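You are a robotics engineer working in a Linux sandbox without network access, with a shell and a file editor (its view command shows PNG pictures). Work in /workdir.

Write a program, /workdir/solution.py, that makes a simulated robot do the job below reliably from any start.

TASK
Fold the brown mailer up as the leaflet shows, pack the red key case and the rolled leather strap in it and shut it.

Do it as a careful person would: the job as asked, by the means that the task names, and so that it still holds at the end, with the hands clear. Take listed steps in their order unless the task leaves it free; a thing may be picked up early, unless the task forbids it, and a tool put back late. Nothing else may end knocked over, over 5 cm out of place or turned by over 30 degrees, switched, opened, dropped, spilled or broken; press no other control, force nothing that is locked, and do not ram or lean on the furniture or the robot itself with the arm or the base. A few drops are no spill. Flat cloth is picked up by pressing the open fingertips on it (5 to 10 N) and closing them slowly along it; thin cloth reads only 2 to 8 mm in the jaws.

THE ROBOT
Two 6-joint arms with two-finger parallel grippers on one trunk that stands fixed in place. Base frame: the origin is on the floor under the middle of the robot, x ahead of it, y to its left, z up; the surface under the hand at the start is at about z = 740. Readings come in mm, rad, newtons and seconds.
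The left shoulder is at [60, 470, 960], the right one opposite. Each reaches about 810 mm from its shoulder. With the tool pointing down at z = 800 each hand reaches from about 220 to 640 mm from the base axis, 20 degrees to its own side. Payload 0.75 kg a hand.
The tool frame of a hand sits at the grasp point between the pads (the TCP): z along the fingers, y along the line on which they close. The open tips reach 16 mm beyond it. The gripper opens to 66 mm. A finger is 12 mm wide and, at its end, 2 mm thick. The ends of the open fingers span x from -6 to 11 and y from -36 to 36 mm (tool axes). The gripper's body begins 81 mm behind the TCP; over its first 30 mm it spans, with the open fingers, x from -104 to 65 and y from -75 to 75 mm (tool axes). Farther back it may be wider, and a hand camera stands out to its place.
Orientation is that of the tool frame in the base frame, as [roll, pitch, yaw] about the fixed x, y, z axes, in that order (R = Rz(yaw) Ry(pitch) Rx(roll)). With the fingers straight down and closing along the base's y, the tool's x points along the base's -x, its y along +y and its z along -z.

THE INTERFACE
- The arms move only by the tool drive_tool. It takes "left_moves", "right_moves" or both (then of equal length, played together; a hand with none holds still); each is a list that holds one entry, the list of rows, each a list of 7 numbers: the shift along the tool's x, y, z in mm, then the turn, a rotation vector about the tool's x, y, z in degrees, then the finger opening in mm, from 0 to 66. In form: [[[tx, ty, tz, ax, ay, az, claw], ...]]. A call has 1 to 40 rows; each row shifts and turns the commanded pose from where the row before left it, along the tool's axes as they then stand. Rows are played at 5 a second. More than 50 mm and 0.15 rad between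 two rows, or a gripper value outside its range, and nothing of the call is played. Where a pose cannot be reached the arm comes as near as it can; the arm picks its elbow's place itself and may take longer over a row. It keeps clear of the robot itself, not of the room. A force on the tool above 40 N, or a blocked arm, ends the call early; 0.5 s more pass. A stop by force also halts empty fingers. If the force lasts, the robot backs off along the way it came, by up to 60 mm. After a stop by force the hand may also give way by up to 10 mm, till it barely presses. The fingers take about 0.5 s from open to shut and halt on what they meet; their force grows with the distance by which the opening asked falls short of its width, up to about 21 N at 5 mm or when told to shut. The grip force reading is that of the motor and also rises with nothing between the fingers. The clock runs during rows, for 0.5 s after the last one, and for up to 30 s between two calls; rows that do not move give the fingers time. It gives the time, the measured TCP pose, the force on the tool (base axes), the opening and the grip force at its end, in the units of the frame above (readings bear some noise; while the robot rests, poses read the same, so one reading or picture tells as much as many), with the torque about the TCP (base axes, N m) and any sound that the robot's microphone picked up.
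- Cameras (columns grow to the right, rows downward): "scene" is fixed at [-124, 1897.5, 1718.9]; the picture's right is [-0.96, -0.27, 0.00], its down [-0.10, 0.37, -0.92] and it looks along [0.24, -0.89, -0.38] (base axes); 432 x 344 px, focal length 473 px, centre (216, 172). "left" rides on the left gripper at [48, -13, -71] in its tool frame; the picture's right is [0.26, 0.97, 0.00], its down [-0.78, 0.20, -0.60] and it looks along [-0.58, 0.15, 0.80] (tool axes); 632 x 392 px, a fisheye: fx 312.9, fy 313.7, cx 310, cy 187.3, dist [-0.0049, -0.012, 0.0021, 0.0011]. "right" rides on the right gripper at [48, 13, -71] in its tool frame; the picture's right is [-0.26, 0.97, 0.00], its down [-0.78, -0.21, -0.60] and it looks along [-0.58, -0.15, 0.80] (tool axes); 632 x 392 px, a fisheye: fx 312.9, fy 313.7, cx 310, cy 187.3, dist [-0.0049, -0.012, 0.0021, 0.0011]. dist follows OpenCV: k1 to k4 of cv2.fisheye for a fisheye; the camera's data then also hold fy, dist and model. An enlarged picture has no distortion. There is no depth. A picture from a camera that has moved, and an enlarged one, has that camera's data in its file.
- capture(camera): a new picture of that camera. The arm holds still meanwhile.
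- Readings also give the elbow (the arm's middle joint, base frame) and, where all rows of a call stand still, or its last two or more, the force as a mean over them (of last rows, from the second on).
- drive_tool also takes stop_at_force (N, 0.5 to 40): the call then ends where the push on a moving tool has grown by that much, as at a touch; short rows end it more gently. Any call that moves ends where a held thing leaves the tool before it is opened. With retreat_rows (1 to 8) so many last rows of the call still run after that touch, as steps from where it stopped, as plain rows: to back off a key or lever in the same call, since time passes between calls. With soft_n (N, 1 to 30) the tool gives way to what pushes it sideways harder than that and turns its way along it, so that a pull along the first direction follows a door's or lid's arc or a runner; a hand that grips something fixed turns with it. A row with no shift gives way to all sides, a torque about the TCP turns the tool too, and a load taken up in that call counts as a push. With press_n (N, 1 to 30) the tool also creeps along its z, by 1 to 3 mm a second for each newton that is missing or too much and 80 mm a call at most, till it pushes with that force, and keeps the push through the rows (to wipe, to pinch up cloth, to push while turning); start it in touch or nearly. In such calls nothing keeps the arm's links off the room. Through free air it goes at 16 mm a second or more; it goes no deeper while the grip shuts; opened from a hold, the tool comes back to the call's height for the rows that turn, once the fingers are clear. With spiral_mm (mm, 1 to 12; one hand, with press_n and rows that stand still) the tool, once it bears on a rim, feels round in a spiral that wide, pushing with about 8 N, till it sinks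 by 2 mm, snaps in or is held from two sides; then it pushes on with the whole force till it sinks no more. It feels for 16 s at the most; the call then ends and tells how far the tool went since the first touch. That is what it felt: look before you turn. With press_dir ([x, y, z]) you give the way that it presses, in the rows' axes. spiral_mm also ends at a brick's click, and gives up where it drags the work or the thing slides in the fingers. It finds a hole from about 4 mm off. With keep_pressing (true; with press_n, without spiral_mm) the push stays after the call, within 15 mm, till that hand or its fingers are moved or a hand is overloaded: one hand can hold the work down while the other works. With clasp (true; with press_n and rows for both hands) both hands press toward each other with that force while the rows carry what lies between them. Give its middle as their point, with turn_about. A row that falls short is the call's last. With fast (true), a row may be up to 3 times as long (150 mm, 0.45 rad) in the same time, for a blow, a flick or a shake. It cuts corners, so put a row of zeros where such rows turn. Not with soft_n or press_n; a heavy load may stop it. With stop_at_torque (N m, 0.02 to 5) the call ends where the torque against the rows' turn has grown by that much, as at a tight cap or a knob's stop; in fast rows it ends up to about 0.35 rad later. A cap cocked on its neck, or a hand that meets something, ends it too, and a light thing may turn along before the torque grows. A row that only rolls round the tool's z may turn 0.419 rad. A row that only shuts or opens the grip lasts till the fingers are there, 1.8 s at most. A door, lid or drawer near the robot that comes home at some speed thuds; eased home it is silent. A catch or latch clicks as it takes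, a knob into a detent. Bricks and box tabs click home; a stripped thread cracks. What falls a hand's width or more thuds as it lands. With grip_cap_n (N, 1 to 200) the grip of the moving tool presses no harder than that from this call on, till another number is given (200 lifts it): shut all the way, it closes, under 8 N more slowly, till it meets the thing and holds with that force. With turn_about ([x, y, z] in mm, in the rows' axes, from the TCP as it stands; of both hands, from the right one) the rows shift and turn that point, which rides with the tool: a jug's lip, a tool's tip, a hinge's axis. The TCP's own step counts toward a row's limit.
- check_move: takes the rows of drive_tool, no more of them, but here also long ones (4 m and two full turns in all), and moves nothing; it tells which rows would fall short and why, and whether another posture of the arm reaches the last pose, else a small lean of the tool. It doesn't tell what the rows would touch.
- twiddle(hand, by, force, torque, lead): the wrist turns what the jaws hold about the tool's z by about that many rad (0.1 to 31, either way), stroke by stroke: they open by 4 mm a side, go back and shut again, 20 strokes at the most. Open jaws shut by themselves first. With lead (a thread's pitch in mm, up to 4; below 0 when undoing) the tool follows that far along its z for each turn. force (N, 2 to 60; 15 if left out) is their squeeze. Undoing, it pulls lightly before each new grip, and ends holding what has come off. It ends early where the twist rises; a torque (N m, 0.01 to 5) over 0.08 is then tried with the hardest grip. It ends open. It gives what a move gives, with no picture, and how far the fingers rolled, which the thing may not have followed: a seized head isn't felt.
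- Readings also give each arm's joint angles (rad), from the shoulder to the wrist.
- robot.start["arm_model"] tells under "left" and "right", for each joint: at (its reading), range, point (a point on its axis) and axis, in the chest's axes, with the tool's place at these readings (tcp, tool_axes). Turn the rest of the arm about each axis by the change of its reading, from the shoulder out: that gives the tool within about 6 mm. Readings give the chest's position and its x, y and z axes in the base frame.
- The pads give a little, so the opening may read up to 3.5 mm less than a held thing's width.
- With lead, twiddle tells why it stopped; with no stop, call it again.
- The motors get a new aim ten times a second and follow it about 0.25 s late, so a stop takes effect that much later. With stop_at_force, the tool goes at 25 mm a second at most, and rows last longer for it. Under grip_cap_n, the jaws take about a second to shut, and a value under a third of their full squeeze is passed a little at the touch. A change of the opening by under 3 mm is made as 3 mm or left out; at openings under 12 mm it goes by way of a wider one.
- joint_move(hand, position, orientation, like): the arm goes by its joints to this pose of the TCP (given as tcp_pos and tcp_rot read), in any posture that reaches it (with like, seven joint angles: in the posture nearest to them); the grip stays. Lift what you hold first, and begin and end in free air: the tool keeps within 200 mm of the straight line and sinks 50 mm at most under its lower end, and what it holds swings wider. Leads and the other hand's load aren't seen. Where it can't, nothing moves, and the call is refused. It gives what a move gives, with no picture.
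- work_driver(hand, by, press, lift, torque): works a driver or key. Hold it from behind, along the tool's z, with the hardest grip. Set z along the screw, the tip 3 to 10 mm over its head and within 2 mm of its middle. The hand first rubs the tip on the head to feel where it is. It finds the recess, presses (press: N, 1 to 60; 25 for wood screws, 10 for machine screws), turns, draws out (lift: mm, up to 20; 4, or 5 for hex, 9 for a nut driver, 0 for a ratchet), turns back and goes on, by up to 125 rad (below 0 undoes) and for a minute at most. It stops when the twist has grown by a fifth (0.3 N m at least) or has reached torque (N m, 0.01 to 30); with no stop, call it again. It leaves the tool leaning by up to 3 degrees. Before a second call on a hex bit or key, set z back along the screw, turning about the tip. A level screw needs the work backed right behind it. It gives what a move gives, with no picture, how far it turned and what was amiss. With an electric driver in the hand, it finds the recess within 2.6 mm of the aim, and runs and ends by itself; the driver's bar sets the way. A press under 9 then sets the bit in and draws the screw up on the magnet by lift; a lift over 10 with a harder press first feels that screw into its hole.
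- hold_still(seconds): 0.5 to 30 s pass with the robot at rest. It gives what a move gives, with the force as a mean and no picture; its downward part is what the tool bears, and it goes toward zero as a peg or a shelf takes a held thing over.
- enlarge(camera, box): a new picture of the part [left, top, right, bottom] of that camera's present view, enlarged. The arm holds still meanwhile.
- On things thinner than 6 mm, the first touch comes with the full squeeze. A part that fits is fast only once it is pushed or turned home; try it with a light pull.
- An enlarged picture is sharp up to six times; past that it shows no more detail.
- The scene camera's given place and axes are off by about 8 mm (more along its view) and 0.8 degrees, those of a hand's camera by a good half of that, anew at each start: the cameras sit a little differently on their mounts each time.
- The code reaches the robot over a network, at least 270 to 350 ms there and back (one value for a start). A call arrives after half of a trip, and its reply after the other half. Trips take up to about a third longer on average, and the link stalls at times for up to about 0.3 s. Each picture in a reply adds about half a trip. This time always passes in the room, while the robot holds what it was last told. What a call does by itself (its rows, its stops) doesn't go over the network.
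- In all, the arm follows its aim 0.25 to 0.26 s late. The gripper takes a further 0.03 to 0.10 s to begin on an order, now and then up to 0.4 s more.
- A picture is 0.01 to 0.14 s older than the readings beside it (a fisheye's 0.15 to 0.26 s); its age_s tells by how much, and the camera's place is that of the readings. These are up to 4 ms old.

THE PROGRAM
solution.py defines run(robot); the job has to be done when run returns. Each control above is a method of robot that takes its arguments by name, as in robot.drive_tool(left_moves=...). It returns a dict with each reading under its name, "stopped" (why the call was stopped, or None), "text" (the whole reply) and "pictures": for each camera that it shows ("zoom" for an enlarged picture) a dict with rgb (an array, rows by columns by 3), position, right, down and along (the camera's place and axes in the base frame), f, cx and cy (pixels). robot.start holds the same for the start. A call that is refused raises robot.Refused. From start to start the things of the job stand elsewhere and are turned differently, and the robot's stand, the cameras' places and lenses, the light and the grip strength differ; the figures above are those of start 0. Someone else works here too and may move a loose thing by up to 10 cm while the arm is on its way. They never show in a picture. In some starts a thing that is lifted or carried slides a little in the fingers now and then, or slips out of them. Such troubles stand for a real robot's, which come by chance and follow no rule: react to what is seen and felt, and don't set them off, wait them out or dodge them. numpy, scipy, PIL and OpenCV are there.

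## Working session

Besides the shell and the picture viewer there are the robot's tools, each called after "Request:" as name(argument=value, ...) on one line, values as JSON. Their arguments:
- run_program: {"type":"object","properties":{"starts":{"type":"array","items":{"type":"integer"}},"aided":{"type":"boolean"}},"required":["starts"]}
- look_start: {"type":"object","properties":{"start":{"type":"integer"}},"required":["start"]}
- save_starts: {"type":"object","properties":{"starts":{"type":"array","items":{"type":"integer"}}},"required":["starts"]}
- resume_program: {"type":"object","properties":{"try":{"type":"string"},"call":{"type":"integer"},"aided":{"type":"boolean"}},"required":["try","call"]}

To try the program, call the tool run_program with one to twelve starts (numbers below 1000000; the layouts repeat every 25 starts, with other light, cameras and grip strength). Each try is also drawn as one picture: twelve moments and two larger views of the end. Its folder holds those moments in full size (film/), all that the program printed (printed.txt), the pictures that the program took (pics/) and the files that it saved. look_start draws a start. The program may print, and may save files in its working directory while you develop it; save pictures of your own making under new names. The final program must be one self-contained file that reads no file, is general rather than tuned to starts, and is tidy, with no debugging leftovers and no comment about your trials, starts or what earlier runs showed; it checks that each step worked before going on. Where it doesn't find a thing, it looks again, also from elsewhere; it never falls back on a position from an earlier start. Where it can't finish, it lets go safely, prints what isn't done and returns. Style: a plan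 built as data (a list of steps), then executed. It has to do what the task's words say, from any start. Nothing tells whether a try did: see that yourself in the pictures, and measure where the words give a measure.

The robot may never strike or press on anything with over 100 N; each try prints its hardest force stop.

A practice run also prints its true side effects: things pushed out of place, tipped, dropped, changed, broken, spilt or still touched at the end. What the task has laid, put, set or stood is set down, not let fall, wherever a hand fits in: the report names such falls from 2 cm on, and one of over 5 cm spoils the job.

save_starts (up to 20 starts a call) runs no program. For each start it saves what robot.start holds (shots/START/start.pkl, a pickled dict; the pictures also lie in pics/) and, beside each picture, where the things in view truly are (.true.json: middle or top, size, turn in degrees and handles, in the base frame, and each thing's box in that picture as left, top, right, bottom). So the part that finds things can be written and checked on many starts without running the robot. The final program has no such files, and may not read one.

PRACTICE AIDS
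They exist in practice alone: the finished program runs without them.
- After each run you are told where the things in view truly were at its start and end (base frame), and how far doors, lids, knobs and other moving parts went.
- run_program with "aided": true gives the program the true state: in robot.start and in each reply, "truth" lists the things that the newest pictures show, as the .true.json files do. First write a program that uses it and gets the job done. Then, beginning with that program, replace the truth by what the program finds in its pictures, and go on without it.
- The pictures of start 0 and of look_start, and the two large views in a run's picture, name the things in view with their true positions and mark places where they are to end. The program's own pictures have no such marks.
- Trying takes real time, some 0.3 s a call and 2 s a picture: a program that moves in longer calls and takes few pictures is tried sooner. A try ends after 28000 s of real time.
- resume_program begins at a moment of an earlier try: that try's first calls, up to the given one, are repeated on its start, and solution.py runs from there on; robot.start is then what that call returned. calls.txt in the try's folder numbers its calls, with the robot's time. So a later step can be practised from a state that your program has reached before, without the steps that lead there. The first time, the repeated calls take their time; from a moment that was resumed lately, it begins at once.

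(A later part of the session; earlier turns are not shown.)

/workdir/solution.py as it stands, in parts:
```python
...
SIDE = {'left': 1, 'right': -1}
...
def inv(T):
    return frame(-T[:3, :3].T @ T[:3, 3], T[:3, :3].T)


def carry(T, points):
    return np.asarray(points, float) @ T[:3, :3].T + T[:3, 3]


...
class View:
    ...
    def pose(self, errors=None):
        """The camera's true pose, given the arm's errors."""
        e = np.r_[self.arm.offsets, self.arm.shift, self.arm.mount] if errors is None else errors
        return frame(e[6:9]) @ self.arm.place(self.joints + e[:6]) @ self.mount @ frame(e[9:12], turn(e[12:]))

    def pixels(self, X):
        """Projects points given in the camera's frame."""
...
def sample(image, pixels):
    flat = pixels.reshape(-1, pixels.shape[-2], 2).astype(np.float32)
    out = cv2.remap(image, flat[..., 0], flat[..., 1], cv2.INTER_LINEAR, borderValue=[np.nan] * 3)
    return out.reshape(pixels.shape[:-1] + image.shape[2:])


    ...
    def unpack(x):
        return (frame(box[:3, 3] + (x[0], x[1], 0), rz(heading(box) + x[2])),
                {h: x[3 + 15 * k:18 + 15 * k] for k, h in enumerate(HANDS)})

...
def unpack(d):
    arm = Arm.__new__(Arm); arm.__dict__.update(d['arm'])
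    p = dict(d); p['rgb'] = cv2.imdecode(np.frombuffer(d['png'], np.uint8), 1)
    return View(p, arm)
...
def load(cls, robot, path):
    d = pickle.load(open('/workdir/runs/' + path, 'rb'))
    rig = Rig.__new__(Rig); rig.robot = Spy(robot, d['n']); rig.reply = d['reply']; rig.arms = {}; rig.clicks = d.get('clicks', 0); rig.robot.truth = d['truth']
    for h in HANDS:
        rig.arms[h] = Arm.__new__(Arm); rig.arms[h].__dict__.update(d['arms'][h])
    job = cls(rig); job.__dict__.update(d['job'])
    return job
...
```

```bash
cd /workdir && cat job.py dev2.py
```

```text
# ---------------------------------------------------------------- the plan

class Step(NamedTuple):
    name: str
    moves: Callable                # makes the moves from the measures as they are
    gives: dict                    # the ranges in which measures have to lie afterwards
    goal: float = 0                # how far ahead of the robot the step takes the mailer
    needs: 'Step' = None           # what has to hold before each try
    tries: int = 3


LANE = -25                         # how far to the left the mailer is worked on


def square(x):
    return Step('lay the blank square', lambda m: drag_blank(m['yaw'], m['back'] < 15),
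                {'x': (x - 12, x + 22), 'y': (LANE - 20, LANE + 20), 'yaw': (-7, 7)}, x, tries=5)


def plan():
    steps = []
    for wall, x in (('back', 322), ('front', 432)):
        for hand in HANDS:
            steps.append(Step('lift the %s %s ear' % (hand, wall), lambda m, hand=hand, wall=wall: lift_ear(hand, wall),
                              {'%s %s ear' % (hand, wall): (28, 60)}, needs=square(x), tries=5))
        steps.append(Step('raise the %s wall' % wall, lambda m, wall=wall: raise_wall(wall), {wall: (68, 100)}, 432, square(x)))
    for hand in HANDS[::-1]:
        steps.append(Step('fold in the %s ears' % hand, 
                          lambda m, hand=hand: fold_ears(hand, [w for w in TOWARDS if m['%s %s ear' % (hand, w)] < 82], m),
                          {hand + ' front ear': (82, 110), hand + ' back ear': (82, 110)}, 425, square(425)))
    for hand in HANDS:
        side = [hand + ' ' + panel for panel in ('outer', 'top', 'inner')]
        roll = Step('roll the %s side over its ears' % hand,
                    lambda m, hand=hand, side=side: roll_side(hand, m['back'], sum(m[panel] for panel in side)),
                    {side[0]: (84, 96), side[1]: (62, 110), side[2]: (70, 118)}, tries=4)
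        steps += [roll, Step('press the %s side home' % hand, lambda m, hand=hand: press_side(hand),
                             {'clicks': (2 + 2 * HANDS.index(hand), 99)}, needs=roll)]
    for thing in (CASE, STRAP):
        steps.append(Step('pack the ' + thing.name, lambda a, thing=thing: pick_up(thing) + put_in(thing),
                          {thing.name: (0, 0)}, tries=5))
    return steps + [
        Step('crease the flap', lambda a: crease_flap('left', a['back']), {'flap': (48, 80)}),
        Step('crease the wings', lambda a: twist_wings(a['back']), {'left wing': (40, 70), 'right wing': (40, 70)}, 378),
        Step('fold in the wings', lambda a: squeeze_wings(a['back']), {'left wing': (86, 110), 'right wing': (86, 110)}),
        Step('shut the lid', lambda a: shut_lid('right', a['back']), {'lid': (85, 100), 'flap': (75, 105)})]


# ---------------------------------------------------------------- doing it

MIRROR = np.diag([1.0, -1, 1, 1])


def placed(base, hand, path):
    M = MIRROR if hand == 'left' else np.eye(4)
    return [(base @ M @ T @ M, opening) for T, opening in path]


def watch_post():
    """Where the hands wait, and from where they see the whole mailer."""
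    return Move(both([(look_pose('right', np.array([10.0, 0, 30]), 350, aim(68, 30)), 66)]), kind='travel')


class Job:
    def __init__(self, rig):
        self.rig = rig
        self.frames = {}
        self.measures = dict.fromkeys(PANELS, 0)

    def meets(self, step):
        return all(low <= self.measures[name] <= high for name, (low, high) in step.gives.items())

    def do(self, step):
        for _ in range(step.tries):
            if step.needs and not self.meets(step.needs):
                self.do(step.needs)
            self.frames['goal'] = frame((step.goal, LANE, TABLE))
            try:
                self.perform(step.moves(self.measures))
            except Trouble as trouble:
                print('%s: %s' % (step.name, trouble))
                self.let_go()
            self.perform([watch_post()])
            self.measures['clicks'] = self.rig.clicks
            self.look(step)
            if self.meets(step):
                return
        raise Trouble('cannot ' + step.name)

    def perform(self, moves):
        for k, move in enumerate(moves):
            if isinstance(move, Look):
                self.glance(move)
                continue
            if move.kind == 'travel':
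                self.rig.travel({h: self.ahead(h, moves[k:]) for h in move.paths})
            else:
                paths = {h: placed(self.frames[move.on], h, path) for h, path in move.paths.items()}
                self.rig.follow(paths, move.pace, **({'grip_cap_n': move.squeeze} if move.squeeze else {}))
            if move.kind == 'exact':
                self.rig.true_up(*move.paths)
            if move.kind == 'firm':
                self.rig.push_on(*move.paths)
            self.done(k, move)
            for hand in move.paths if move.holds else ():
                opening = self.rig.reply[hand + '_width']
                if not move.holds[0] <= opening <= move.holds[1]:
                    raise Trouble('the %s jaws read %.1f mm' % (hand, opening))

    def ahead(self, hand, moves):
        """A hand's stops up to its next travel."""
        own = [move for move in moves if isinstance(move, Move) and hand in move.paths]
        own = own[:1] + list(itertools.takewhile(lambda move: move.kind != 'travel', own[1:]))
        return [at for move in own for at in placed(self.frames[move.on], hand, move.paths[hand])]

    def let_go(self):
        """Opens the jaws a little and draws the hands back along their fingers."""
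        here = {h: (self.rig.where(h), min(66, self.rig.reply[h + '_width'] + 32)) for h in HANDS}
        low = [h for h in HANDS if here[h][0][2, 3] < TABLE + 200]
        if not low:
            return
        self.rig.follow({h: [here[h]] * 3 + [backed(here[h], 90)] for h in low}, 15, grip_cap_n=FULL)
import pickle, time, os, json
np.set_printoptions(precision=1, suppress=True, linewidth=220)
def log(s): open('log.txt', 'a').write(s + '\n')
def PANEL(n):
    n = n.replace('brown mailer ', '').replace('wall top', 'top').replace(' wall', '').replace('lid wing', 'wing').replace('tuck ', '')
    return n
SHORT = lambda n: n.replace('right ', 'R').replace('left ', 'L').replace(' ear', 'E')
class Spy:
    def __init__(s, robot, n=0):
        s._r, s.n, s.start, s.Refused, s.truth = robot, n, robot.start, robot.Refused, robot.start.get('truth')
        s.pics = []
    def __getattr__(s, k):
        f = getattr(s._r, k)
        def g(**a):
            r = f(**a); s.n += 1; s.truth = r.get('truth', s.truth)
            odd = [l for l in r['text'].split('\n') if not l.startswith(('t:', 'left_', 'right_', 'chest', 'left joints', 'right joints', 'taken')) and 'times; it has' not in l and 'stops so far' not in l and l.strip()]
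            if odd: log('  TEXT %d %s' % (s.n, odd))
            return r
        return g
def tdict(rig): return {t['name']: t for t in rig.robot.truth or []}
def true_angles(rig):
    T = tdict(rig); out = {PANEL(k): t['now'] for k, t in T.items() if 'now' in t}
    B = truebox(rig)
    for wall, part in (('back', 'back ear'), ('front', 'front ear'), ('lid', 'lid wing')):
        for k, t in T.items():
            if k.endswith(part) and B is not None and wall not in out and (wall != 'lid' or 'back' in out):
                ax = B[:3, :3].T @ np.array(t['axis']) * (1 if 'left' in k else -1)
                out[wall] = np.degrees(np.arctan2(ax[2] * (-1 if wall == 'front' else 1), ax[0])) % 360
                out[wall] = wrap(out[wall] - (out['back'] if wall == 'lid' else 0))
    return out
def truebox(rig):
    m = tdict(rig).get('brown mailer')
    return frame([*m['centre'][:2], 740], rz(wrap(m['yaw'] + 90))) if m else None
NAMES = {'key case': 'red key case', 'leather strap': 'rolled leather strap'}
def pack(view):
    d = {k: v for k, v in view.lens.items() if k != 'rgb'}
    d['png'] = cv2.imencode('.png', view.lens['rgb'])[1].tobytes(); d['arm'] = dict(view.arm.__dict__)
    return d
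def unpack(d):
    arm = Arm.__new__(Arm); arm.__dict__.update(d['arm'])
    p = dict(d); p['rgb'] = cv2.imdecode(np.frombuffer(d['png'], np.uint8), 1)
    return View(p, arm)
class Logged(Job):
    """logs the truth at every move, saves states and pictures"""
    name = ''; G = np.eye(4)
    def __init__(s, rig): Job.__init__(s, rig); s.last = {}; s.index = 0
    def changed(s, k, x, tol=1.2):
        c = np.abs(x - s.last.get(k, 0)).max() > tol
        if c: s.last[k] = x
        return c
    def tell(s, tag, hands=()):
        rig = s.rig; T = tdict(rig); m = T.get('brown mailer'); box = s.frames.get('mailer', np.eye(4))
        o = '[%d %.0fs] %s ' % (rig.robot.n, rig.reply['t'], tag)
        if m and s.changed('box', np.r_[m['centre'], m['yaw'], m['tilt']], 0.5): o += 'box(%d %d %d)y%dt%d ' % (m['centre'][0], m['centre'][1], m['centre'][2] - 741, m['yaw'] + 90, m['tilt'])
        o += ' '.join('%s=%d' % (SHORT(k), round(a)) for k, a in sorted(true_angles(rig).items()) if s.changed(k, a))
        o += ''.join(' %s(%d %d %d)y%dt%d' % (k[-5:].strip(), *(np.array(T[k]['centre']) - (0, 0, 740)), T[k]['yaw'], T[k]['tilt']) for k in NAMES.values() if k in T and s.changed(k, np.r_[T[k]['centre'], T[k]['yaw'], T[k]['tilt']]))
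        I = lambda v: ' '.join('%d' % round(x) for x in v)
        for h in hands:
            W = rig.where(h); g = rig.arms[h].goal; B = inv(box)
            o += ' |%s e(%s) F(%s) w%s' % (h[0], I(B[:3, :3] @ (W - g)[:3, 3]), I(B[:3, :3] @ rig.reply[h + '_ft_force']), rig.reply[h + '_width'])
        log(o)
    def done(s, k, move):
        s.tell('%s %d%s' % (s.name, k, move.kind[0]), list(move.paths))
    def keep(s, tag, views):
        pickle.dump(dict(tag=tag, index=s.index, views=[pack(v) for v in views], truth=s.rig.robot.truth, G=s.G, frames=dict(s.frames), measures=dict(s.measures)),
                    open('ds_%03d.pkl' % s.rig.robot.n, 'wb'))
    def save(s):
        rig = s.rig
        d = dict(arms={h: dict(a.__dict__) for h, a in rig.arms.items()}, n=rig.robot.n, clicks=rig.clicks, reply={k: v for k, v in rig.reply.items() if k != 'pictures'},
                 job={k: v for k, v in s.__dict__.items() if k != 'rig'}, truth=rig.robot.truth)
        pickle.dump(d, open('st_%d.pkl' % rig.robot.n, 'wb'))
    def do(s, step):
        old = s.name; s.name = ('q%d' if 'square' in step.name else 's%d') % s.index; s.save(); log('== %d %s (call %d)' % (s.index, step.name, s.rig.robot.n))
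        Job.do(s, step); s.name = old
    def let_go(s):
        log('  LET GO'); print('  let go at', s.name, s.rig.robot.n); Job.let_go(s); s.tell('let go')
def load(cls, robot, path):
    d = pickle.load(open('/workdir/runs/' + path, 'rb'))
    rig = Rig.__new__(Rig); rig.robot = Spy(robot, d['n']); rig.reply = d['reply']; rig.arms = {}; rig.clicks = d.get('clicks', 0); rig.robot.truth = d['truth']
    for h in HANDS:
        rig.arms[h] = Arm.__new__(Arm); rig.arms[h].__dict__.update(d['arms'][h])
    job = cls(rig); job.__dict__.update(d['job'])
    return job
class Aided(Logged):
    def track(s):
        B = truebox(s.rig)
        if B is not None: s.frames['mailer'] = s.G @ B
        s.measures.update(true_angles(s.rig)); B = s.frames['mailer']
        s.measures.update(x=B[0, 3], y=B[1, 3], yaw=heading(B))
        for k, n in NAMES.items():
            t = tdict(s.rig).get(n)
            if t:
                s.frames[k] = s.G @ frame((*t['centre'][:2], 740), rz(0 if 'strap' in k else wrap(t['yaw'] + 70, 180) - 70))
                p = (inv(B) @ s.frames[k])[:2, 3]; s.measures[k] = 0 if abs(p[0]) < 45 and abs(p[1]) < 80 and t['centre'][2] < 765 else 1
    def look(s, step):
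        views = [s.rig.picture(h) for h in HANDS]; s.track(); s.keep('look', views); s.tell('look'); s.save()
        for k, (a, b) in step.gives.items():
            if k in PANELS and k not in true_angles(s.rig): s.measures[k] = (a + b) / 2; log('  unseen ' + k)
        bad = {k: round(s.measures.get(k, -99)) for k, (a, b) in step.gives.items() if not a <= s.measures.get(k, -99) <= b}
        if bad: print('  after', s.name, bad); log('  BAD %s' % bad)
    def glance(s, look):
        views = [s.rig.picture(h) for h in look.hands]; s.keep(look.at, views); s.tell('glance')
        if look.at != 'held': s.track()
    def begin(s):
        box, sightings = survey(s.rig)
        s.keep('survey', [v for v, _ in sightings])
        views = [s.rig.picture(h) for h in HANDS]
        s.G = frame(box[:3, 3] - truebox(s.rig)[:3, 3]); s.track(); s.keep('park', views); s.tell('survey')
        log('gauge %s yaw %.1f' % (s.G[:3, 3], heading(box) - heading(truebox(s.rig))))
def go(job, first=0, last=99):
    steps = plan()
    try:
        for job.index in range(first, min(last + 1, len(steps))): job.do(steps[job.index])
        print('all done', round(job.rig.reply['t']))
    except Trouble as e:
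        print('GAVE UP at', job.index, e); log('GAVE UP %s' % e)
    job.save()
```

```bash
cd /workdir && cat vis.py; ls runs | tail -20; grep -n "def roll_side" -A48 old/moves_052.py
```

```text
# ---------------------------------------------------------------- pictures

def camera_mount(hand):
    s = SIDE[hand]
    right, along = np.array([0.2564 * s, 0.9666, 0]), np.array([-0.5767, 0.153 * s, 0.8025])
    R = Rot.from_matrix(np.column_stack([right, np.cross(along, right), along])).as_matrix()
    return frame((48, -12.7 * s, -71.3 - TIP), R)


class View:
    """A picture of a hand camera."""

    def __init__(self, picture, arm):
        self.lens = picture
        self.arm = arm
        axes = np.column_stack([picture[k] for k in ('right', 'down', 'along')])
        read = frame(picture['position'], Rot.from_matrix(axes).as_matrix()) @ inv(camera_mount(arm.hand))
        self.joints = arm.solve(read, arm.joints)
        self.rgb = cv2.GaussianBlur(picture['rgb'].astype(np.float32), (0, 0), 0.7)
        self.light = self.rgb.mean(-1)
        dark = cv2.morphologyEx((self.light < 58).astype(np.uint8), cv2.MORPH_OPEN, np.ones((5, 5)))
        self.hidden = cv2.dilate(dark, np.ones((5, 5))) > 0
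        self.warm = np.where(self.hidden, np.nan, self.rgb[..., 0] - self.rgb[..., 2])
        self.card = np.clip((self.warm / (self.light + 10) - 0.1) * 6, -1, 1)
        self.mount = camera_mount(arm.hand)

    def pose(self, errors=None):
        """The camera's true pose, given the arm's errors."""
        e = np.r_[self.arm.offsets, self.arm.shift, self.arm.mount] if errors is None else errors
        return frame(e[6:9]) @ self.arm.place(self.joints + e[:6]) @ self.mount @ frame(e[9:12], turn(e[12:]))

    def pixels(self, X):
        """Projects points given in the camera's frame."""
        c = self.lens
        r = np.hypot(X[..., 0], X[..., 1]) + 1e-9
        a = np.arctan2(r, X[..., 2])
        s = a * np.polyval([*c['dist'][::-1], 1], a * a) / r
        return np.stack([c['cx'] + c['f'] * X[..., 0] * s, c['cy'] + c['fy'] * X[..., 1] * s], -1)


def sample(image, pixels):
    flat = pixels.reshape(-1, pixels.shape[-2], 2).astype(np.float32)
    out = cv2.remap(image, flat[..., 0], flat[..., 1], cv2.INTER_LINEAR, borderValue=[np.nan] * 3)
    return out.reshape(pixels.shape[:-1] + image.shape[2:])


def look_pose(hand, target, distance, R):
    """The hand's pose, with axes R, that shows the target just above the fingertips in its picture."""
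    mount = camera_mount(hand)
    ray = mount[:3, :3] @ [0, -0.2, 0.98]
    return frame(target - R @ (mount[:3, 3] + distance * ray), R)


# ---------------------------------------------------------------- the flat blank

RIM = [[(-106, 0), (-107.5, 5.5), (-111.5, 9.5), (-117, 11), (-117, 86), (-115.5, 86), (-113, 110), (-99.5, 135),
        (-61, 135)],
       [(-55.3, 137), (-55.3, 152.5), (-51, 152.5), (-48.5, 219.8), (-39, 219.8)], [(-18, 219.8), (18, 219.8)],
       [(39, 219.8), (48.5, 219.8), (51, 152.5), (55.3, 152.5), (55.3, 137)],
       [(61, 135), (99.5, 135), (113, 110), (115, 92)],
       [(123, 92), (126, 98), (137, 112), (150, 123), (165, 131.5), (197, 131.5), (215.5, 78), (222.5, 78),
        (222.5, 72.5), (259, 72.5), (266.7, 71), (273.1, 66.6), (277.5, 60.2), (279, 52.5), (279, 0)]]


def rim_points():
    points, normals = [], []
    for line in RIM:
        for a, b in zip(np.array(line[:-1], float), np.array(line[1:], float)):
            length = np.linalg.norm(b - a)
            n, t = max(1, int(length / 5)), (b - a) / length
            for p in a + np.outer((np.arange(n) + 0.5) / n, b - a):
                for s in (1, -1):
                    points.append([p[0], s * p[1], 3])
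                    normals.append([-t[1], s * t[0], 0])
    return np.array(points), np.array(normals)


RIM_POINTS, RIM_NORMALS = rim_points()


def rim_score(view, T, margin):
    """How well the blank at pose(s) T in the camera's frame has card just inside its rim and none outside."""
    def at(points):
        return sample(view.card, view.pixels(np.einsum('...ij,pj->...pi', T[..., :3, :3], points) + T[..., None, :3, 3]))
    inside = at(RIM_POINTS - margin * RIM_NORMALS)
    return np.nansum(inside - at(RIM_POINTS + margin * RIM_NORMALS), -1) + 0.3 * np.nansum(inside, -1)


def search_blank(view):
    """The blank's rough pose in the base frame."""
    eye = inv(view.pose())
    best = frame((350, -50, TABLE))
    for reach, stride, swing, notch, margin in ((190, 15, 72, 8, 14), (20, 5, 8, 2, 7)):
        shifts = np.arange(-reach, reach + 1, stride)
        found = []
        for yaw in heading(best) + np.arange(-swing, swing + 1, notch):
            poses = np.array([frame(best[:3, 3] + (x, y, 0), rz(yaw)) for x in shifts for y in shifts])
            scores = rim_score(view, eye @ poses, margin)
            found.append((scores.max(), poses[scores.argmax()]))
        best = max(found, key=lambda f: f[0])[1]
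    return best


def fit_blank(view, guess, swing):
    """The flat blank's pose in the camera's frame, from its rim; None if the picture doesn't show it."""
    T = inv(view.pose()) @ guess
    angles = np.arange(-swing, swing + 0.1)
    poses = np.array([frame(R=turn((a, b, c))) @ T for a in angles for b in angles for c in (-swing / 2, 0, swing / 2)])
    T = poses[rim_score(view, poses, 4).argmax()]
    along = np.cross(RIM_NORMALS, [0, 0, 1])
    for radius in (14, 10, 6, 4, 3, 3):
        here = view.pixels(carry(T, RIM_POINTS))
        normal = (view.pixels(carry(T, RIM_POINTS + along)) - here) @ [[0, 1], [-1, 0]]
        outward = view.pixels(carry(T, RIM_POINTS + RIM_NORMALS)) - here
        normal *= (np.sign((normal * outward).sum(1)) / np.linalg.norm(normal, axis=1))[:, None]
        spots = np.arange(-radius - 1, radius + 1.1, 0.5)
        profile = sample(view.warm, here[:, None] + spots[None, :, None] * normal[:, None])
        drop, spots = profile[:, :-4] - profile[:, 4:], spots[2:-2]
        seen = ~np.isnan(drop).any(1)
        drop = np.nan_to_num(drop)
        weight = np.clip(drop - 0.6 * drop.max(1)[:, None], 0, None) * (abs(spots - spots[drop.argmax(1)][:, None]) < 2.1)
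        edge = here + ((weight @ spots) / (weight.sum(1) + 1e-9))[:, None] * normal
        good = seen & (drop.max(1) > 8)
        if good.sum() < 40:
            return None

        def misses(x):
            moved = frame(x[:3], turn(x[3:] / 5)) @ T
            return ((view.pixels(carry(moved, RIM_POINTS[good])) - edge[good]) * normal[good]).sum(1)
        fit = least_squares(misses, np.zeros(6), loss='cauchy', f_scale=max(0.6, radius / 6))
        T = frame(fit.x[:3], turn(fit.x[3:] / 5)) @ T
    return T if (abs(fit.fun) < 1).sum() > max(40, 0.7 * seen.sum()) else None


def calibrate(arms, sightings, box):
    """Fits the arms' errors and the blank's pose to sightings (view, blank in the camera's frame)."""
    spread = np.array([0.7, 0.7, 0.7, 3, 3, 3, 8, 4, 4, 4, 4, 4, 0.4, 0.4, 0.4])

    def unpack(x):
        return (frame(box[:3, 3] + (x[0], x[1], 0), rz(heading(box) + x[2])),
                {h: x[3 + 15 * k:18 + 15 * k] for k, h in enumerate(HANDS)})

    def misses(x):
        pose, errors = unpack(x)
        out = [errors[h] / spread for h in HANDS]
        for view, seen in sightings:
            model = inv(view.pose(errors[view.arm.hand])) @ pose
            middle = carry(inv(seen), (0, 0, 0.8 * np.linalg.norm(seen[:3, 3])))
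            out += [(carry(model, middle) - carry(seen, middle)) / 0.5, turn_of(model[:3, :3] @ seen[:3, :3].T) / 0.15]
        return np.concatenate(out)
    x = np.concatenate([np.zeros(3)] + [np.r_[arms[h].offsets, arms[h].shift, arms[h].mount] for h in HANDS])
    fit = least_squares(misses, x, loss='soft_l1', f_scale=3)
    pose, errors = unpack(fit.x)
    for h in HANDS:
        arms[h].offsets, arms[h].shift, arms[h].mount = np.split(errors[h], [6, 9])
        arms[h].goal = arms[h].true(arms[h].place(arms[h].joints))
    return pose, np.sqrt(np.mean(fit.fun[30:] ** 2))


# Views of the blank: azimuth from the arm's own, tilt, spin, distance, and the point looked at (u, v to the hand's side)
SURVEY = [(0, 0, 0, 300, (50, 30)), (0, 5, 75, 260, (50, 60)), (0, 30, 80, 240, (60, 60)), (35, 30, 60, 230, (60, 60)),
          (30, 25, -10, 230, (20, 50)), (0, 28, -70, 230, (40, 60)), (-35, 30, -70, 240, (40, 60)),
          (0, -5, -50, 230, (40, 110))]


def park_pose(hand):
    return frame((300, 300 * SIDE[hand], 950), aim(-40 * SIDE[hand], 0))


def survey(rig):
    """Finds the blank and learns the arms' errors from pictures of it."""
    rig.follow({h: [(park_pose(h), 66)] for h in HANDS}, pace=40)
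    box, sightings = frame((350, -100, TABLE)), []
    for hand in ('right', 'left'):
        arm, s = rig.arms[hand], SIDE[hand]
        for k, (azimuth, tilt, spin, distance, (u, v)) in enumerate(SURVEY):
            target = carry(box, (u, s * v, 0))
            own = np.degrees(np.arctan2(*(target - arm.shoulder)[1::-1]))
            pose = look_pose(hand, target, distance, aim(own - s * azimuth, tilt, s * spin))
            while arm.stretch(pose) > 585:
                pose[:2, 3] -= 5 * rz(own)[:2, 0]
            rig.follow({hand: [(pose, 66)]}, pace=40, rest=2)
            rig.learn([hand])
            view = rig.picture(hand)
            seen = fit_blank(view, search_blank(view) if k == 0 else box, 4 if k == 0 else 7)
            if seen is not None:
                sightings.append((view, seen))
                box, misfit = calibrate(rig.arms, sightings, box)
            else:
                print('no fit', hand, k)
        rig.follow({hand: [(park_pose(hand), 66)]}, pace=40)
    log('box %s %.1f misfit %.2f' % (box[:3, 3], heading(box), misfit))
    for h in HANDS:
        log('%s %s %s %s' % (h, rig.arms[h].offsets, rig.arms[h].shift, rig.arms[h].mount))
    return box, sightings
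049_start13
050_start13
051_start13
052_start13
053_start0
053_start1
053_start2
053_start3
053_start4
053_start5
054_start0
054_start1
054_start17
055_start0
055_start1
055_start17
056_start1
057_start0
057_start17
057_start2
153:def roll_side(hand, leans, scoop=True):
154-    """One hand holds the lid upright; the other scoops up the side, rolls it over the ears and presses it home."""
155-    holder, upright = OTHER[hand], 90 + (90 - leans) / 7
156-
157-    def pad(radius, angle, z=0):
158-        return stop((-33, -88.3 - radius * cos(angle), z + radius * sin(angle)), aim(90, 35, -90), 60, -1)
159-
160-    def tips(out, z, tilt, opening):
161-        lean = np.interp(tilt, (12, 23, 30), (30, 14, 5))
162-        return stop((8, -out, z), rx(tilt) @ ry(-lean) @ aim(90, 0, -90), opening, 1)
163-
164-    def press(z, out=83):
165-        return stop((-5, -out, z), ry(-12) @ aim(90, 14, 180))
166-    moves = grasp([holder], lid_pinch(leans), 50, 78) + [Move({holder: [lid_pinch(upright)]}, 10)]
167-    if scoop:
168-        lift = [pad(r, a, 2) for r, a in ((118, 15), (114, 30), (110, 45), (108, 60), (108, 72), (108, 85))]
169-        moves += [Move({hand: [pad(150, 0, 90)]}, kind='travel'),
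170-                  Move({holder: [lid_pinch(upright, 5)]}),
171-                  Move({hand: [pad(145, 0, 5)]}, kind='exact'),
172-                  Move({hand: [pad(121, 0, 4)]}, 8),
173-                  Move({hand: [pad(120, 4, 4)], holder: [lid_pinch(upright)]}, 8),
174-                  Move({hand: lift}, 12),
175-                  Move({hand: [pad(112, 65), pad(120, 45), pad(150, 30), pad(165, 30)]})]
176-    over = [tips(69, 110, 36, 56), tips(52, 97, 30, 58), tips(42, 79, 23, 59), tips(39, 60, 12, 54), tips(44.5, 41, 4, 46),
177-            tips(54, 28, 0, 36.5), tips(62, 20, 0, 28.5)]
178-    moves += [Move({hand: [tips(225, 120, 40, 30)]}, kind='travel'),
179-              Move({hand: [tips(215, 66, 45, 30), tips(190, 62, 50, 36)]}, kind='exact'),
180-              Move({hand: [tips(154, 92, 52, 44), tips(119, 109, 48, 50), tips(90, 113, 42, 54)]}, 12),
181-              *[Move({hand: [at]}, 7) for at in over],
182-              Move({hand: [tips(85, 23, 0, 0)] + [tips(85, 26, 0, 0)] * 3}),
183-              Move({hand: [tips(77, 23, 0, 16)] * 2 + [tips(85, 27, 0, 0)] * 4}, holds=THREE_PLY),
184-              Move({hand: [tips(85, 17, 0, 0)]}, 5),
185-              Move({hand: [tips(77, 17, 0, 16)] * 3}),
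186-              Move({hand: [tips(77, 30, 0, 16)] + [tips(85, 28, 0, 0)] * 4}, holds=THREE_PLY),
187-              Move({hand: [tips(85, 18, 0, 0)]}, 5),
188-              Move({hand: [tips(72, 18, 0, 26)] * 3}),
189-              Move({hand: [tips(72, 100, 0, 26), tips(115, 130, 0, 26)]}),
190-              Move({hand: [press(130, 130)]}, kind='travel'),
191-              Move({hand: [press(81)]}, kind='exact'),
192-              Move({hand: [press(58), press(54), press(54)]}, 5),
193-              Move({hand: [press(80), press(130, 130)]})]
194-    return moves + release([holder], lid_pinch(89), 40)
195-
196-
197-def jaws_on(thing, u, v, z, opening=0, tip=0):
198-    """The jaws across a thing whose lowest edge is at height z, and which is tipped about its length."""
199-    on = frame((u, v, z + thing.width / 2 * sin(tip)), rx(-tip))
200-    return stop((0, 0, thing.grip), aim(0, 17, 180), opening, on=on)
201-
```

```bash
cd /workdir && for s in 0 17 2; do echo "#### $s"; grep -n "^==" runs/057_start$s/log.txt; done; sed -n '/^== 8/,$p' runs/057_start2/log.txt | head -70
```

```text
#### 0
6:== 0 lift the left back ear (call 37)
17:== 1 lift the right back ear (call 52)
28:== 2 raise the back wall (call 66)
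43:== 3 lift the left front ear (call 88)
54:== 4 lift the right front ear (call 104)
65:== 5 raise the front wall (call 115)
80:== 6 fold in the right ears (call 131)
106:== 7 fold in the left ears (call 164)
132:== 8 roll the left side over its ears (call 198)
#### 17
6:== 0 lift the left back ear (call 37)
7:== 0 lay the blank square (call 37)
26:== 1 lift the right back ear (call 65)
37:== 2 raise the back wall (call 80)
52:== 3 lift the left front ear (call 102)
63:== 4 lift the right front ear (call 114)
74:== 5 raise the front wall (call 128)
89:== 6 fold in the right ears (call 145)
115:== 7 fold in the left ears (call 180)
157:== 8 roll the left side over its ears (call 234)
#### 2
6:== 0 lift the left back ear (call 37)
7:== 0 lay the blank square (call 37)
26:== 1 lift the right back ear (call 63)
37:== 2 raise the back wall (call 79)
52:== 3 lift the left front ear (call 102)
63:== 4 lift the right front ear (call 116)
74:== 5 raise the front wall (call 127)
89:== 6 fold in the right ears (call 146)
115:== 7 fold in the left ears (call 180)
141:== 8 roll the left side over its ears (call 212)
179:== 9 press the left side home (call 256)
== 8 roll the left side over its ears (call 212)
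[213 472s] s8 0t  |r e(0 -2 -2) F(-8 -1 4) w49.8
[217 477s] s8 1e  |r e(-1 0 0) F(8 1 -5) w49.8
[218 480s] s8 2p  |r e(-1 1 0) F(-6 -2 4) w49.8
[219 482s] s8 3p box(433 -34 0)y-1t0 back=73 lid=1 |r e(0 1 0) F(-8 -3 5) w1.9
[220 484s] s8 4f box(432 -35 1)y-2t0 back=90 |r e(0 0 1) F(9 3 -8) w1.9
[223 492s] s8 5t  |l e(-1 0 0) F(-7 2 1) w60.0
[224 493s] s8 6p box(433 -36 8)y-2t5 Router=5 |r e(0 -1 0) F(1 1 3) w1.9
[225 495s] s8 7e  |l e(-1 0 0) F(-5 3 3) w60.0
[226 497s] s8 8p  |l e(-2 0 0) F(-7 4 4) w60.0
[227 498s] s8 9p box(434 -36 1)y-2t0 Linner=3 Louter=7 Ltop=3 Router=1 |l e(-1 1 -2) F(1 0 -5) w60.0 |r e(1 -1 0) F(0 -1 -6) w1.9
[228 502s] s8 10p box(436 -37 1)y-1t0 Linner=7 Louter=78 Ltop=7 |l e(1 3 -1) F(-7 8 1) w60.0
[229 505s] s8 11p box(434 -35 1)y-1t1 front=80 Linner=1 Louter=36 Ltop=1 |l e(-1 1 -2) F(7 -4 -5) w60.0
[230 506s] s8 12t box(434 -35 2)y-1t1  |l e(0 1 0) F(-6 2 2) w30.0
[232 510s] s8 13e box(435 -34 2)y-1t2  |l e(0 0 0) F(-6 2 4) w35.7
[233 513s] s8 14p Linner=3 Louter=88 Ltop=4 |l e(0 1 -1) F(-6 4 2) w54.0
[234 515s] s8 15p box(437 -36 3)y-2t2 back=89 Linner=13 Louter=90 Ltop=38 |l e(4 3 2) F(-7 7 3) w56.6
[235 517s] s8 16p box(436 -35 3)y-1t2 Ltop=67 |l e(3 4 1) F(0 2 4) w59.7
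[236 520s] s8 17p front=81 LfrontE=95 Linner=27 Ltop=78 |l e(3 0 3) F(-5 7 4) w54.0
[237 521s] s8 18p box(436 -36 3)y-1t2 Linner=46 Ltop=83 |l e(2 0 4) F(-5 8 5) w46.0
[238 523s] s8 19p box(436 -37 3)y-1t1 LfrontE=93 Linner=64 |l e(2 -1 4) F(-4 6 4) w36.1
[239 524s] s8 20p box(435 -36 3)y-1t1 back=91 front=83 LfrontE=91 Linner=76 Ltop=84 |l e(0 0 1) F(1 -3 4) w28.5
[240 526s] s8 21p box(433 -34 4)y-1t1 LbackE=90 LfrontE=90 Linner=112 Ltop=68 |l e(-2 3 -3) F(6 -10 -6) w8.4
[241 527s] s8 22p box(433 -33 4)y-1t2 Linner=106 |l e(-2 2 -2) F(3 -6 -6) w15.6
[242 529s] s8 23p box(433 -32 5)y-2t1 Linner=102 Louter=89 |l e(-3 3 -4) F(1 -4 -1) w15.6
[243 532s] s8 24p box(436 -33 6)y-2t1 Linner=111 |l e(-1 3 -1) F(6 -8 -6) w8.4
[244 534s] s8 25p box(435 -36 4)y-2t2  |l e(8 -7 20) F(0 -1 22) w8.4
[245 536s] s8 26p  |l e(8 -7 20) F(0 -1 21) w8.4
[246 537s] s8 27p  |l e(8 -8 20) F(0 -1 21) w8.4
[247 538s] s8 28p  |l e(8 -8 20) F(1 -1 21) w8.4
[248 540s] s8 29p Ltop=70 |l e(8 -8 20) F(1 -1 20) w8.4
[249 541s] s8 30p  |l e(8 -8 20) F(1 -1 20) w8.4
[250 543s] s8 31p box(434 -35 4)y-2t2 Linner=107 |l e(1 1 -1) F(-5 8 2) w18.2
[251 546s] s8 32p front=81 |l e(0 2 -1) F(7 -10 -3) w26.2
[252 548s] s8 33p box(435 -35 0)y-1t0  |r e(1 0 0) F(-4 -1 3) w39.9
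[253 550s] s8 34p  |r e(-1 -1 0) F(8 2 -6) w39.9
[254 554s] s8 0t  |l e(0 1 1) F(8 -6 -2) w66.1 |r e(-2 0 1) F(7 4 -1) w65.7
[256 554s] look 
== 9 press the left side home (call 256)
[257 561s] s9 0t  |l e(0 -1 0) F(-7 9 -2) w0.0
[261 566s] s9 1e box(436 -35 0)y-2t0  |l e(0 -1 1) F(2 -1 -5) w0.0
[262 569s] s9 2p back=82 |l e(6 -6 20) F(6 -8 10) w0.0
[263 571s] s9 3p box(435 -35 0)y-2t0  |l e(0 -2 3) F(3 -4 -5) w0.0
[264 573s] s9 4p  |l e(1 0 3) F(10 -12 -2) w0.0
[265 579s] s9 0t  |l e(1 0 3) F(7 -6 -1) w66.1 |r e(-1 0 1) F(-5 -3 0) w65.7
[267 579s] look 
  BAD {'clicks': 0}
[268 586s] s9 0t  |l e(0 -1 3) F(-7 8 0) w0.0
[270 589s] s9 1e  |l e(0 -1 1) F(-4 4 1) w0.0
[271 592s] s9 2p  |l e(6 -5 20) F(5 -7 11) w0.0
[272 594s] s9 3p box(435 -35 0)y-1t0  |l e(-1 -1 0) F(1 -1 -5) w0.0
[273 596s] s9 4p  |l e(0 0 0) F(9 -10 -2) w0.0
[274 602s] s9 0t  |l e(1 0 3) F(7 -5 -1) w65.7 |r e(-1 -1 1) F(7 4 -1) w65.7
[276 602s] look 
  BAD {'clicks': 0}
[277 609s] s9 0t  |l e(1 0 2) F(-4 6 0) w0.0
[278 611s] s9 1e  |l e(0 0 1) F(-8 10 1) w0.0
[279 614s] s9 2p  |l e(5 -6 20) F(5 -7 12) w0.0
[280 616s] s9 3p  |l e(0 0 0) F(1 -1 -5) w0.0
[281 618s] s9 4p  |l e(1 1 1) F(7 -9 -2) w0.0
[282 624s] s9 0t  |l e(1 1 2) F(4 -3 -2) w66.1 |r e(0 0 2) F(-5 -3 -1) w65.7
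[284 624s] look 
  BAD {'clicks': 0}
GAVE UP cannot press the left side home
```

```bash
cd /workdir && cut -c1-170 runs/056_start1/log.txt | tail -62; cat r2.py; ls runs/057_start2/*.pkl | tr '\n' ' ' | sed 's#runs/057_start2/##g'
```

```text
[307 669s] lN12 0p box(434 -35 4)y0t2  |l e(0 -1 1) F(2 -3 -7) w14.8
[308 671s] lN12 1p  |l e(0 -1 0) F(2 -2 -6) w14.4
[309 673s] lN12 2p box(434 -34 4)y0t2 Linner=107 Ltop=73 |l e(-1 -1 1) F(6 -11 0) w8.5
[310 675s] lN12 3p box(435 -36 4)y0t2  |l e(2 -4 14) F(-4 4 16) w8.5
[311 676s] lN12 4p box(436 -37 4)y0t2  |l e(4 -5 22) F(-10 11 23) w8.5
[312 678s] lN12 5p box(439 -40 4)y0t2 Linner=105 Ltop=75 |l e(7 -8 28) F(-9 10 25) w8.5
[312 678s] after 
clicks 0
[313 679s] lend 0p box(435 -36 4)y0t2  |l e(1 -2 6) F(4 -6 -4) w14.4
[314 681s] lend 1p  |l e(1 -3 5) F(2 -2 5) w25.5
[315 683s] lend 2p  |l e(-1 0 1) F(7 -10 -3) w25.5
[316 688s] lend 3t  |l e(0 -1 1) F(8 -9 -2) w0.0
[318 691s] lend 4e  |l e(0 0 -1) F(0 -2 3) w0.0
[319 694s] lend 5p box(438 -39 4)y0t3 Linner=101 Ltop=79 |l e(4 -3 14) F(-2 1 16) w0.0
[320 696s] lend 6p box(436 -37 5)y0t3  |l e(1 1 1) F(9 -8 -3) w0.0
[321 698s] lend 7p box(435 -35 0)y1t0 lid=0 |r e(3 0 -1) F(-7 -2 4) w40.0
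[322 700s] lend 8p  |r e(5 -1 -1) F(9 2 -7) w40.0
[323 706s] lend 9t  |l e(1 0 2) F(5 -6 -3) w65.9 |r e(2 1 3) F(8 4 -1) w65.9
[325 706s] look 
[326 711s] r 0t  |l e(2 2 0) F(-5 1 4) w50.0
[330 716s] r 1e  |l e(0 0 -2) F(7 -2 -6) w50.0
[331 718s] r 2p  |l e(-1 -1 0) F(-7 6 4) w50.0
[332 721s] r 3p box(435 -36 1)y1t0  |l e(1 -1 0) F(-7 5 4) w1.9
[333 722s] r 4p box(435 -36 1)y1t1  |l e(-1 0 0) F(-8 4 5) w1.9
[336 732s] r 5t box(435 -36 1)y2t0  |r e(4 -1 1) F(-8 -2 2) w59.9
[337 733s] r 6p box(435 -34 8)y2t5  |l e(0 1 0) F(1 -1 3) w1.9
[340 737s] r 7e  |r e(0 0 1) F(8 1 -6) w59.9
[341 739s] r 8p  |r e(0 -2 1) F(-6 -2 4) w59.9
[342 740s] r 9p box(436 -35 1)y2t0 Rinner=4 Router=8 Rtop=4 |r e(2 -2 1) F(2 0 -6) w59.9 |l e(1 1 0) F(0 1 -6) w1.9
[343 745s] r 10p box(436 -35 1)y1t1 Rinner=6 Rtop=7 |r e(0 -3 1) F(-8 -5 0) w59.9
[344 747s] r 11p box(436 -36 2)y1t1 Rinner=1 Router=37 Rtop=1 |r e(1 0 1) F(8 3 -4) w59.9
[345 748s] r 12t box(437 -36 2)y1t1 back=89 |r e(1 -1 1) F(-9 -1 2) w30.0
[347 752s] r 13e box(437 -37 2)y1t2  |r e(-1 -1 0) F(-5 -1 2) w35.9
[348 755s] r 14p box(438 -37 3)y1t2 back=91 Rinner=3 Router=90 Rtop=4 |r e(0 -1 1) F(1 -1 -6) w53.6
[349 756s] r 15p box(438 -36 3)y1t2 front=80 Rinner=12 Rtop=14 |r e(2 -5 2) F(-6 -7 3) w56.6
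[350 758s] r 16p box(438 -35 3)y1t2 Rinner=14 Rtop=38 |r e(2 -3 2) F(-6 -6 4) w56.6
[351 760s] r 17p box(437 -36 3)y1t3 Rtop=65 |r e(2 -3 1) F(0 -1 4) w59.6
[352 762s] r 18p Rinner=16 Rtop=87 |r e(2 -3 2) F(0 0 4) w53.6
[353 764s] r 19p box(437 -35 3)y1t2 back=88 front=82 Rinner=36 Rtop=90 |r e(2 -2 3) F(-4 -7 5) w45.9
[354 766s] r 20p box(436 -33 3)y1t2 front=84 lid=2 RfrontE=91 Rinner=54 Rtop=92 |r e(2 0 3) F(-4 -7 4) w36.3
[355 768s] r 21p box(435 -33 4)y1t2 RbackE=90 RfrontE=89 Rinner=65 Rtop=94 |r e(0 -1 2) F(1 3 4) w28.5
[356 769s] r 22p box(435 -34 4)y1t2 Rinner=110 Rtop=70 |r e(-1 -2 -1) F(5 7 -6) w8.1
[357 771s] rN5 0p front=82 |r e(-2 -3 -2) F(-2 -3 -3) w15.2
[358 773s] rN5 1p box(436 -34 4)y1t2  |r e(-1 -2 -1) F(0 0 -6) w15.2
[359 775s] rN5 2p back=89 Rinner=111 Rtop=69 |r e(0 -3 0) F(6 8 0) w8.9
[360 777s] rN5 3p box(438 -31 4)y2t2 Rinner=106 Rtop=74 |r e(4 0 12) F(-4 -3 18) w8.5
  TEXT 361 ['heard: click, click']
[361 778s] rN5 4p box(440 -30 4)y2t2 Rinner=101 Rtop=80 |r e(6 1 19) F(-9 -9 25) w8.9
[362 780s] rN5 5p box(440 -30 4)y2t3 front=87 Rinner=98 Rtop=83 |r e(4 1 8) F(-1 -1 8) w9.2
[362 780s] after 
clicks 2
[363 782s] rend 0p box(438 -33 5)y2t2  |r e(1 -2 1) F(3 4 -7) w15.2
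[364 783s] rend 1p  |r e(1 -1 2) F(0 3 4) w26.3
[365 786s] rend 2p  |r e(0 -2 2) F(7 7 -3) w26.3
[366 790s] rend 3t box(437 -33 5)y2t3  |r e(-2 -2 0) F(8 6 -2) w0.0
[368 793s] rend 4e  |r e(0 0 -1) F(-6 -6 2) w0.0
[369 796s] rend 5p  |r e(1 3 6) F(0 1 8) w0.0
[370 798s] rend 6p box(435 -35 5)y2t3  |r e(1 0 2) F(8 6 -2) w0.0
[371 800s] rend 7p box(435 -35 0)y2t0  |l e(-1 -2 0) F(-8 4 5) w40.0
[372 802s] rend 8p  |l e(0 1 0) F(8 -4 -7) w40.0
[373 808s] rend 9t lid=1 |l e(-2 0 0) F(6 -6 -1) w65.9 |r e(-1 0 2) F(7 5 -1) w65.9
[375 808s] look 
def run(robot):
    rig,ex=load(robot,'049_start13/st_flap.pkl'); L=Lab(rig,ex['G'])
    try:
        mv=fold_wings('left',89)
        mv=mv[:8]+[Move({'left':[at],'right':[lid_pinch(90)]},8,on='goal') for at in mv[8].paths['left']]
        L.step('wings',mv,frame((380,-15,740)))
    except Trouble as e: print('TROUBLE',e); L.show=(0,); L.done(0,Move(both([])))
ds_035.pkl ds_037.pkl ds_048.pkl ds_063.pkl ds_079.pkl ds_102.pkl ds_116.pkl ds_127.pkl ds_146.pkl ds_180.pkl ds_212.pkl ds_256.pkl ds_267.pkl ds_276.pkl ds_284.pkl st_102.pkl st_116.pkl st_127.pkl st_146.pkl st_180.pkl st_212.pkl st_256.pkl st_267.pkl st_276.pkl st_284.pkl st_37.pkl st_48.pkl st_63.pkl st_79.pkl 
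```

```bash
cd /workdir && cat > v1.py <<'E'
from solution import *
import sys
d = pickle.load(open('runs/057_start2/ds_%s.pkl' % sys.argv[1], 'rb'))
views = [unpack(v) for v in d['views']]
B = d['frames']['mailer'] if 'mailer' in d['frames'] else None
print(d['tag'], len(views), B[:3,3])
out = []
for v in views[int(sys.argv[2]):int(sys.argv[3])]:
    us, vs = np.arange(60, -60, -0.25), np.arange(230, 50, -0.25)
    P = np.stack(np.broadcast_arrays(us[:, None], vs[None, :] * SIDE[v.arm.hand], 3.0), -1)
    im = np.nan_to_num(sample(v.lens['rgb'].astype(np.float32), v.pixels(carry(inv(v.pose()) @ B, P))))
    im = im.astype(np.uint8).copy()
    for vv in (70, 80, 90, 220): cv2.line(im, (int((230 - vv) * 4), 230), (int((230 - vv) * 4), 250), (255, 0, 0))
    out.append(im)
cv2.imwrite('pics/a.png', np.hstack(out)[..., ::-1])
E
python3 v1.py 037 2 4 || ls runs/057_start2/ds_*
```

```text
park 2 [ 345.  -110.5  740. ]
runs/057_start2/ds_035.pkl
runs/057_start2/ds_037.pkl
runs/057_start2/ds_048.pkl
runs/057_start2/ds_063.pkl
runs/057_start2/ds_079.pkl
runs/057_start2/ds_102.pkl
runs/057_start2/ds_116.pkl
runs/057_start2/ds_127.pkl
runs/057_start2/ds_146.pkl
runs/057_start2/ds_180.pkl
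runs/057_start2/ds_212.pkl
runs/057_start2/ds_256.pkl
runs/057_start2/ds_267.pkl
runs/057_start2/ds_276.pkl
runs/057_start2/ds_284.pklTraceback (most recent call last):
  File "/workdir/v1.py", line 15, in <module>
    cv2.imwrite('pics/a.png', np.hstack(out)[..., ::-1])
                              ~~~~~~~~~^^^^^
    return _nx.concatenate(arrs, 1, dtype=dtype, casting=casting)
           ~~~~~~~~~~~~~~~^^^^^^^^^^^^^^^^^^^^^^^^^^^^^^^^^^^^^^^
ValueError: need at least one array to concatenate
```

```bash
cd /workdir && sed -i "s#^B = .*#B = pickle.load(open('runs/057_start2/ds_037.pkl','rb'))['frames']['mailer']#" v1.py && python3 v1.py 035 2 4
```

```text
survey 16 [ 345.  -110.5  740. ]
```

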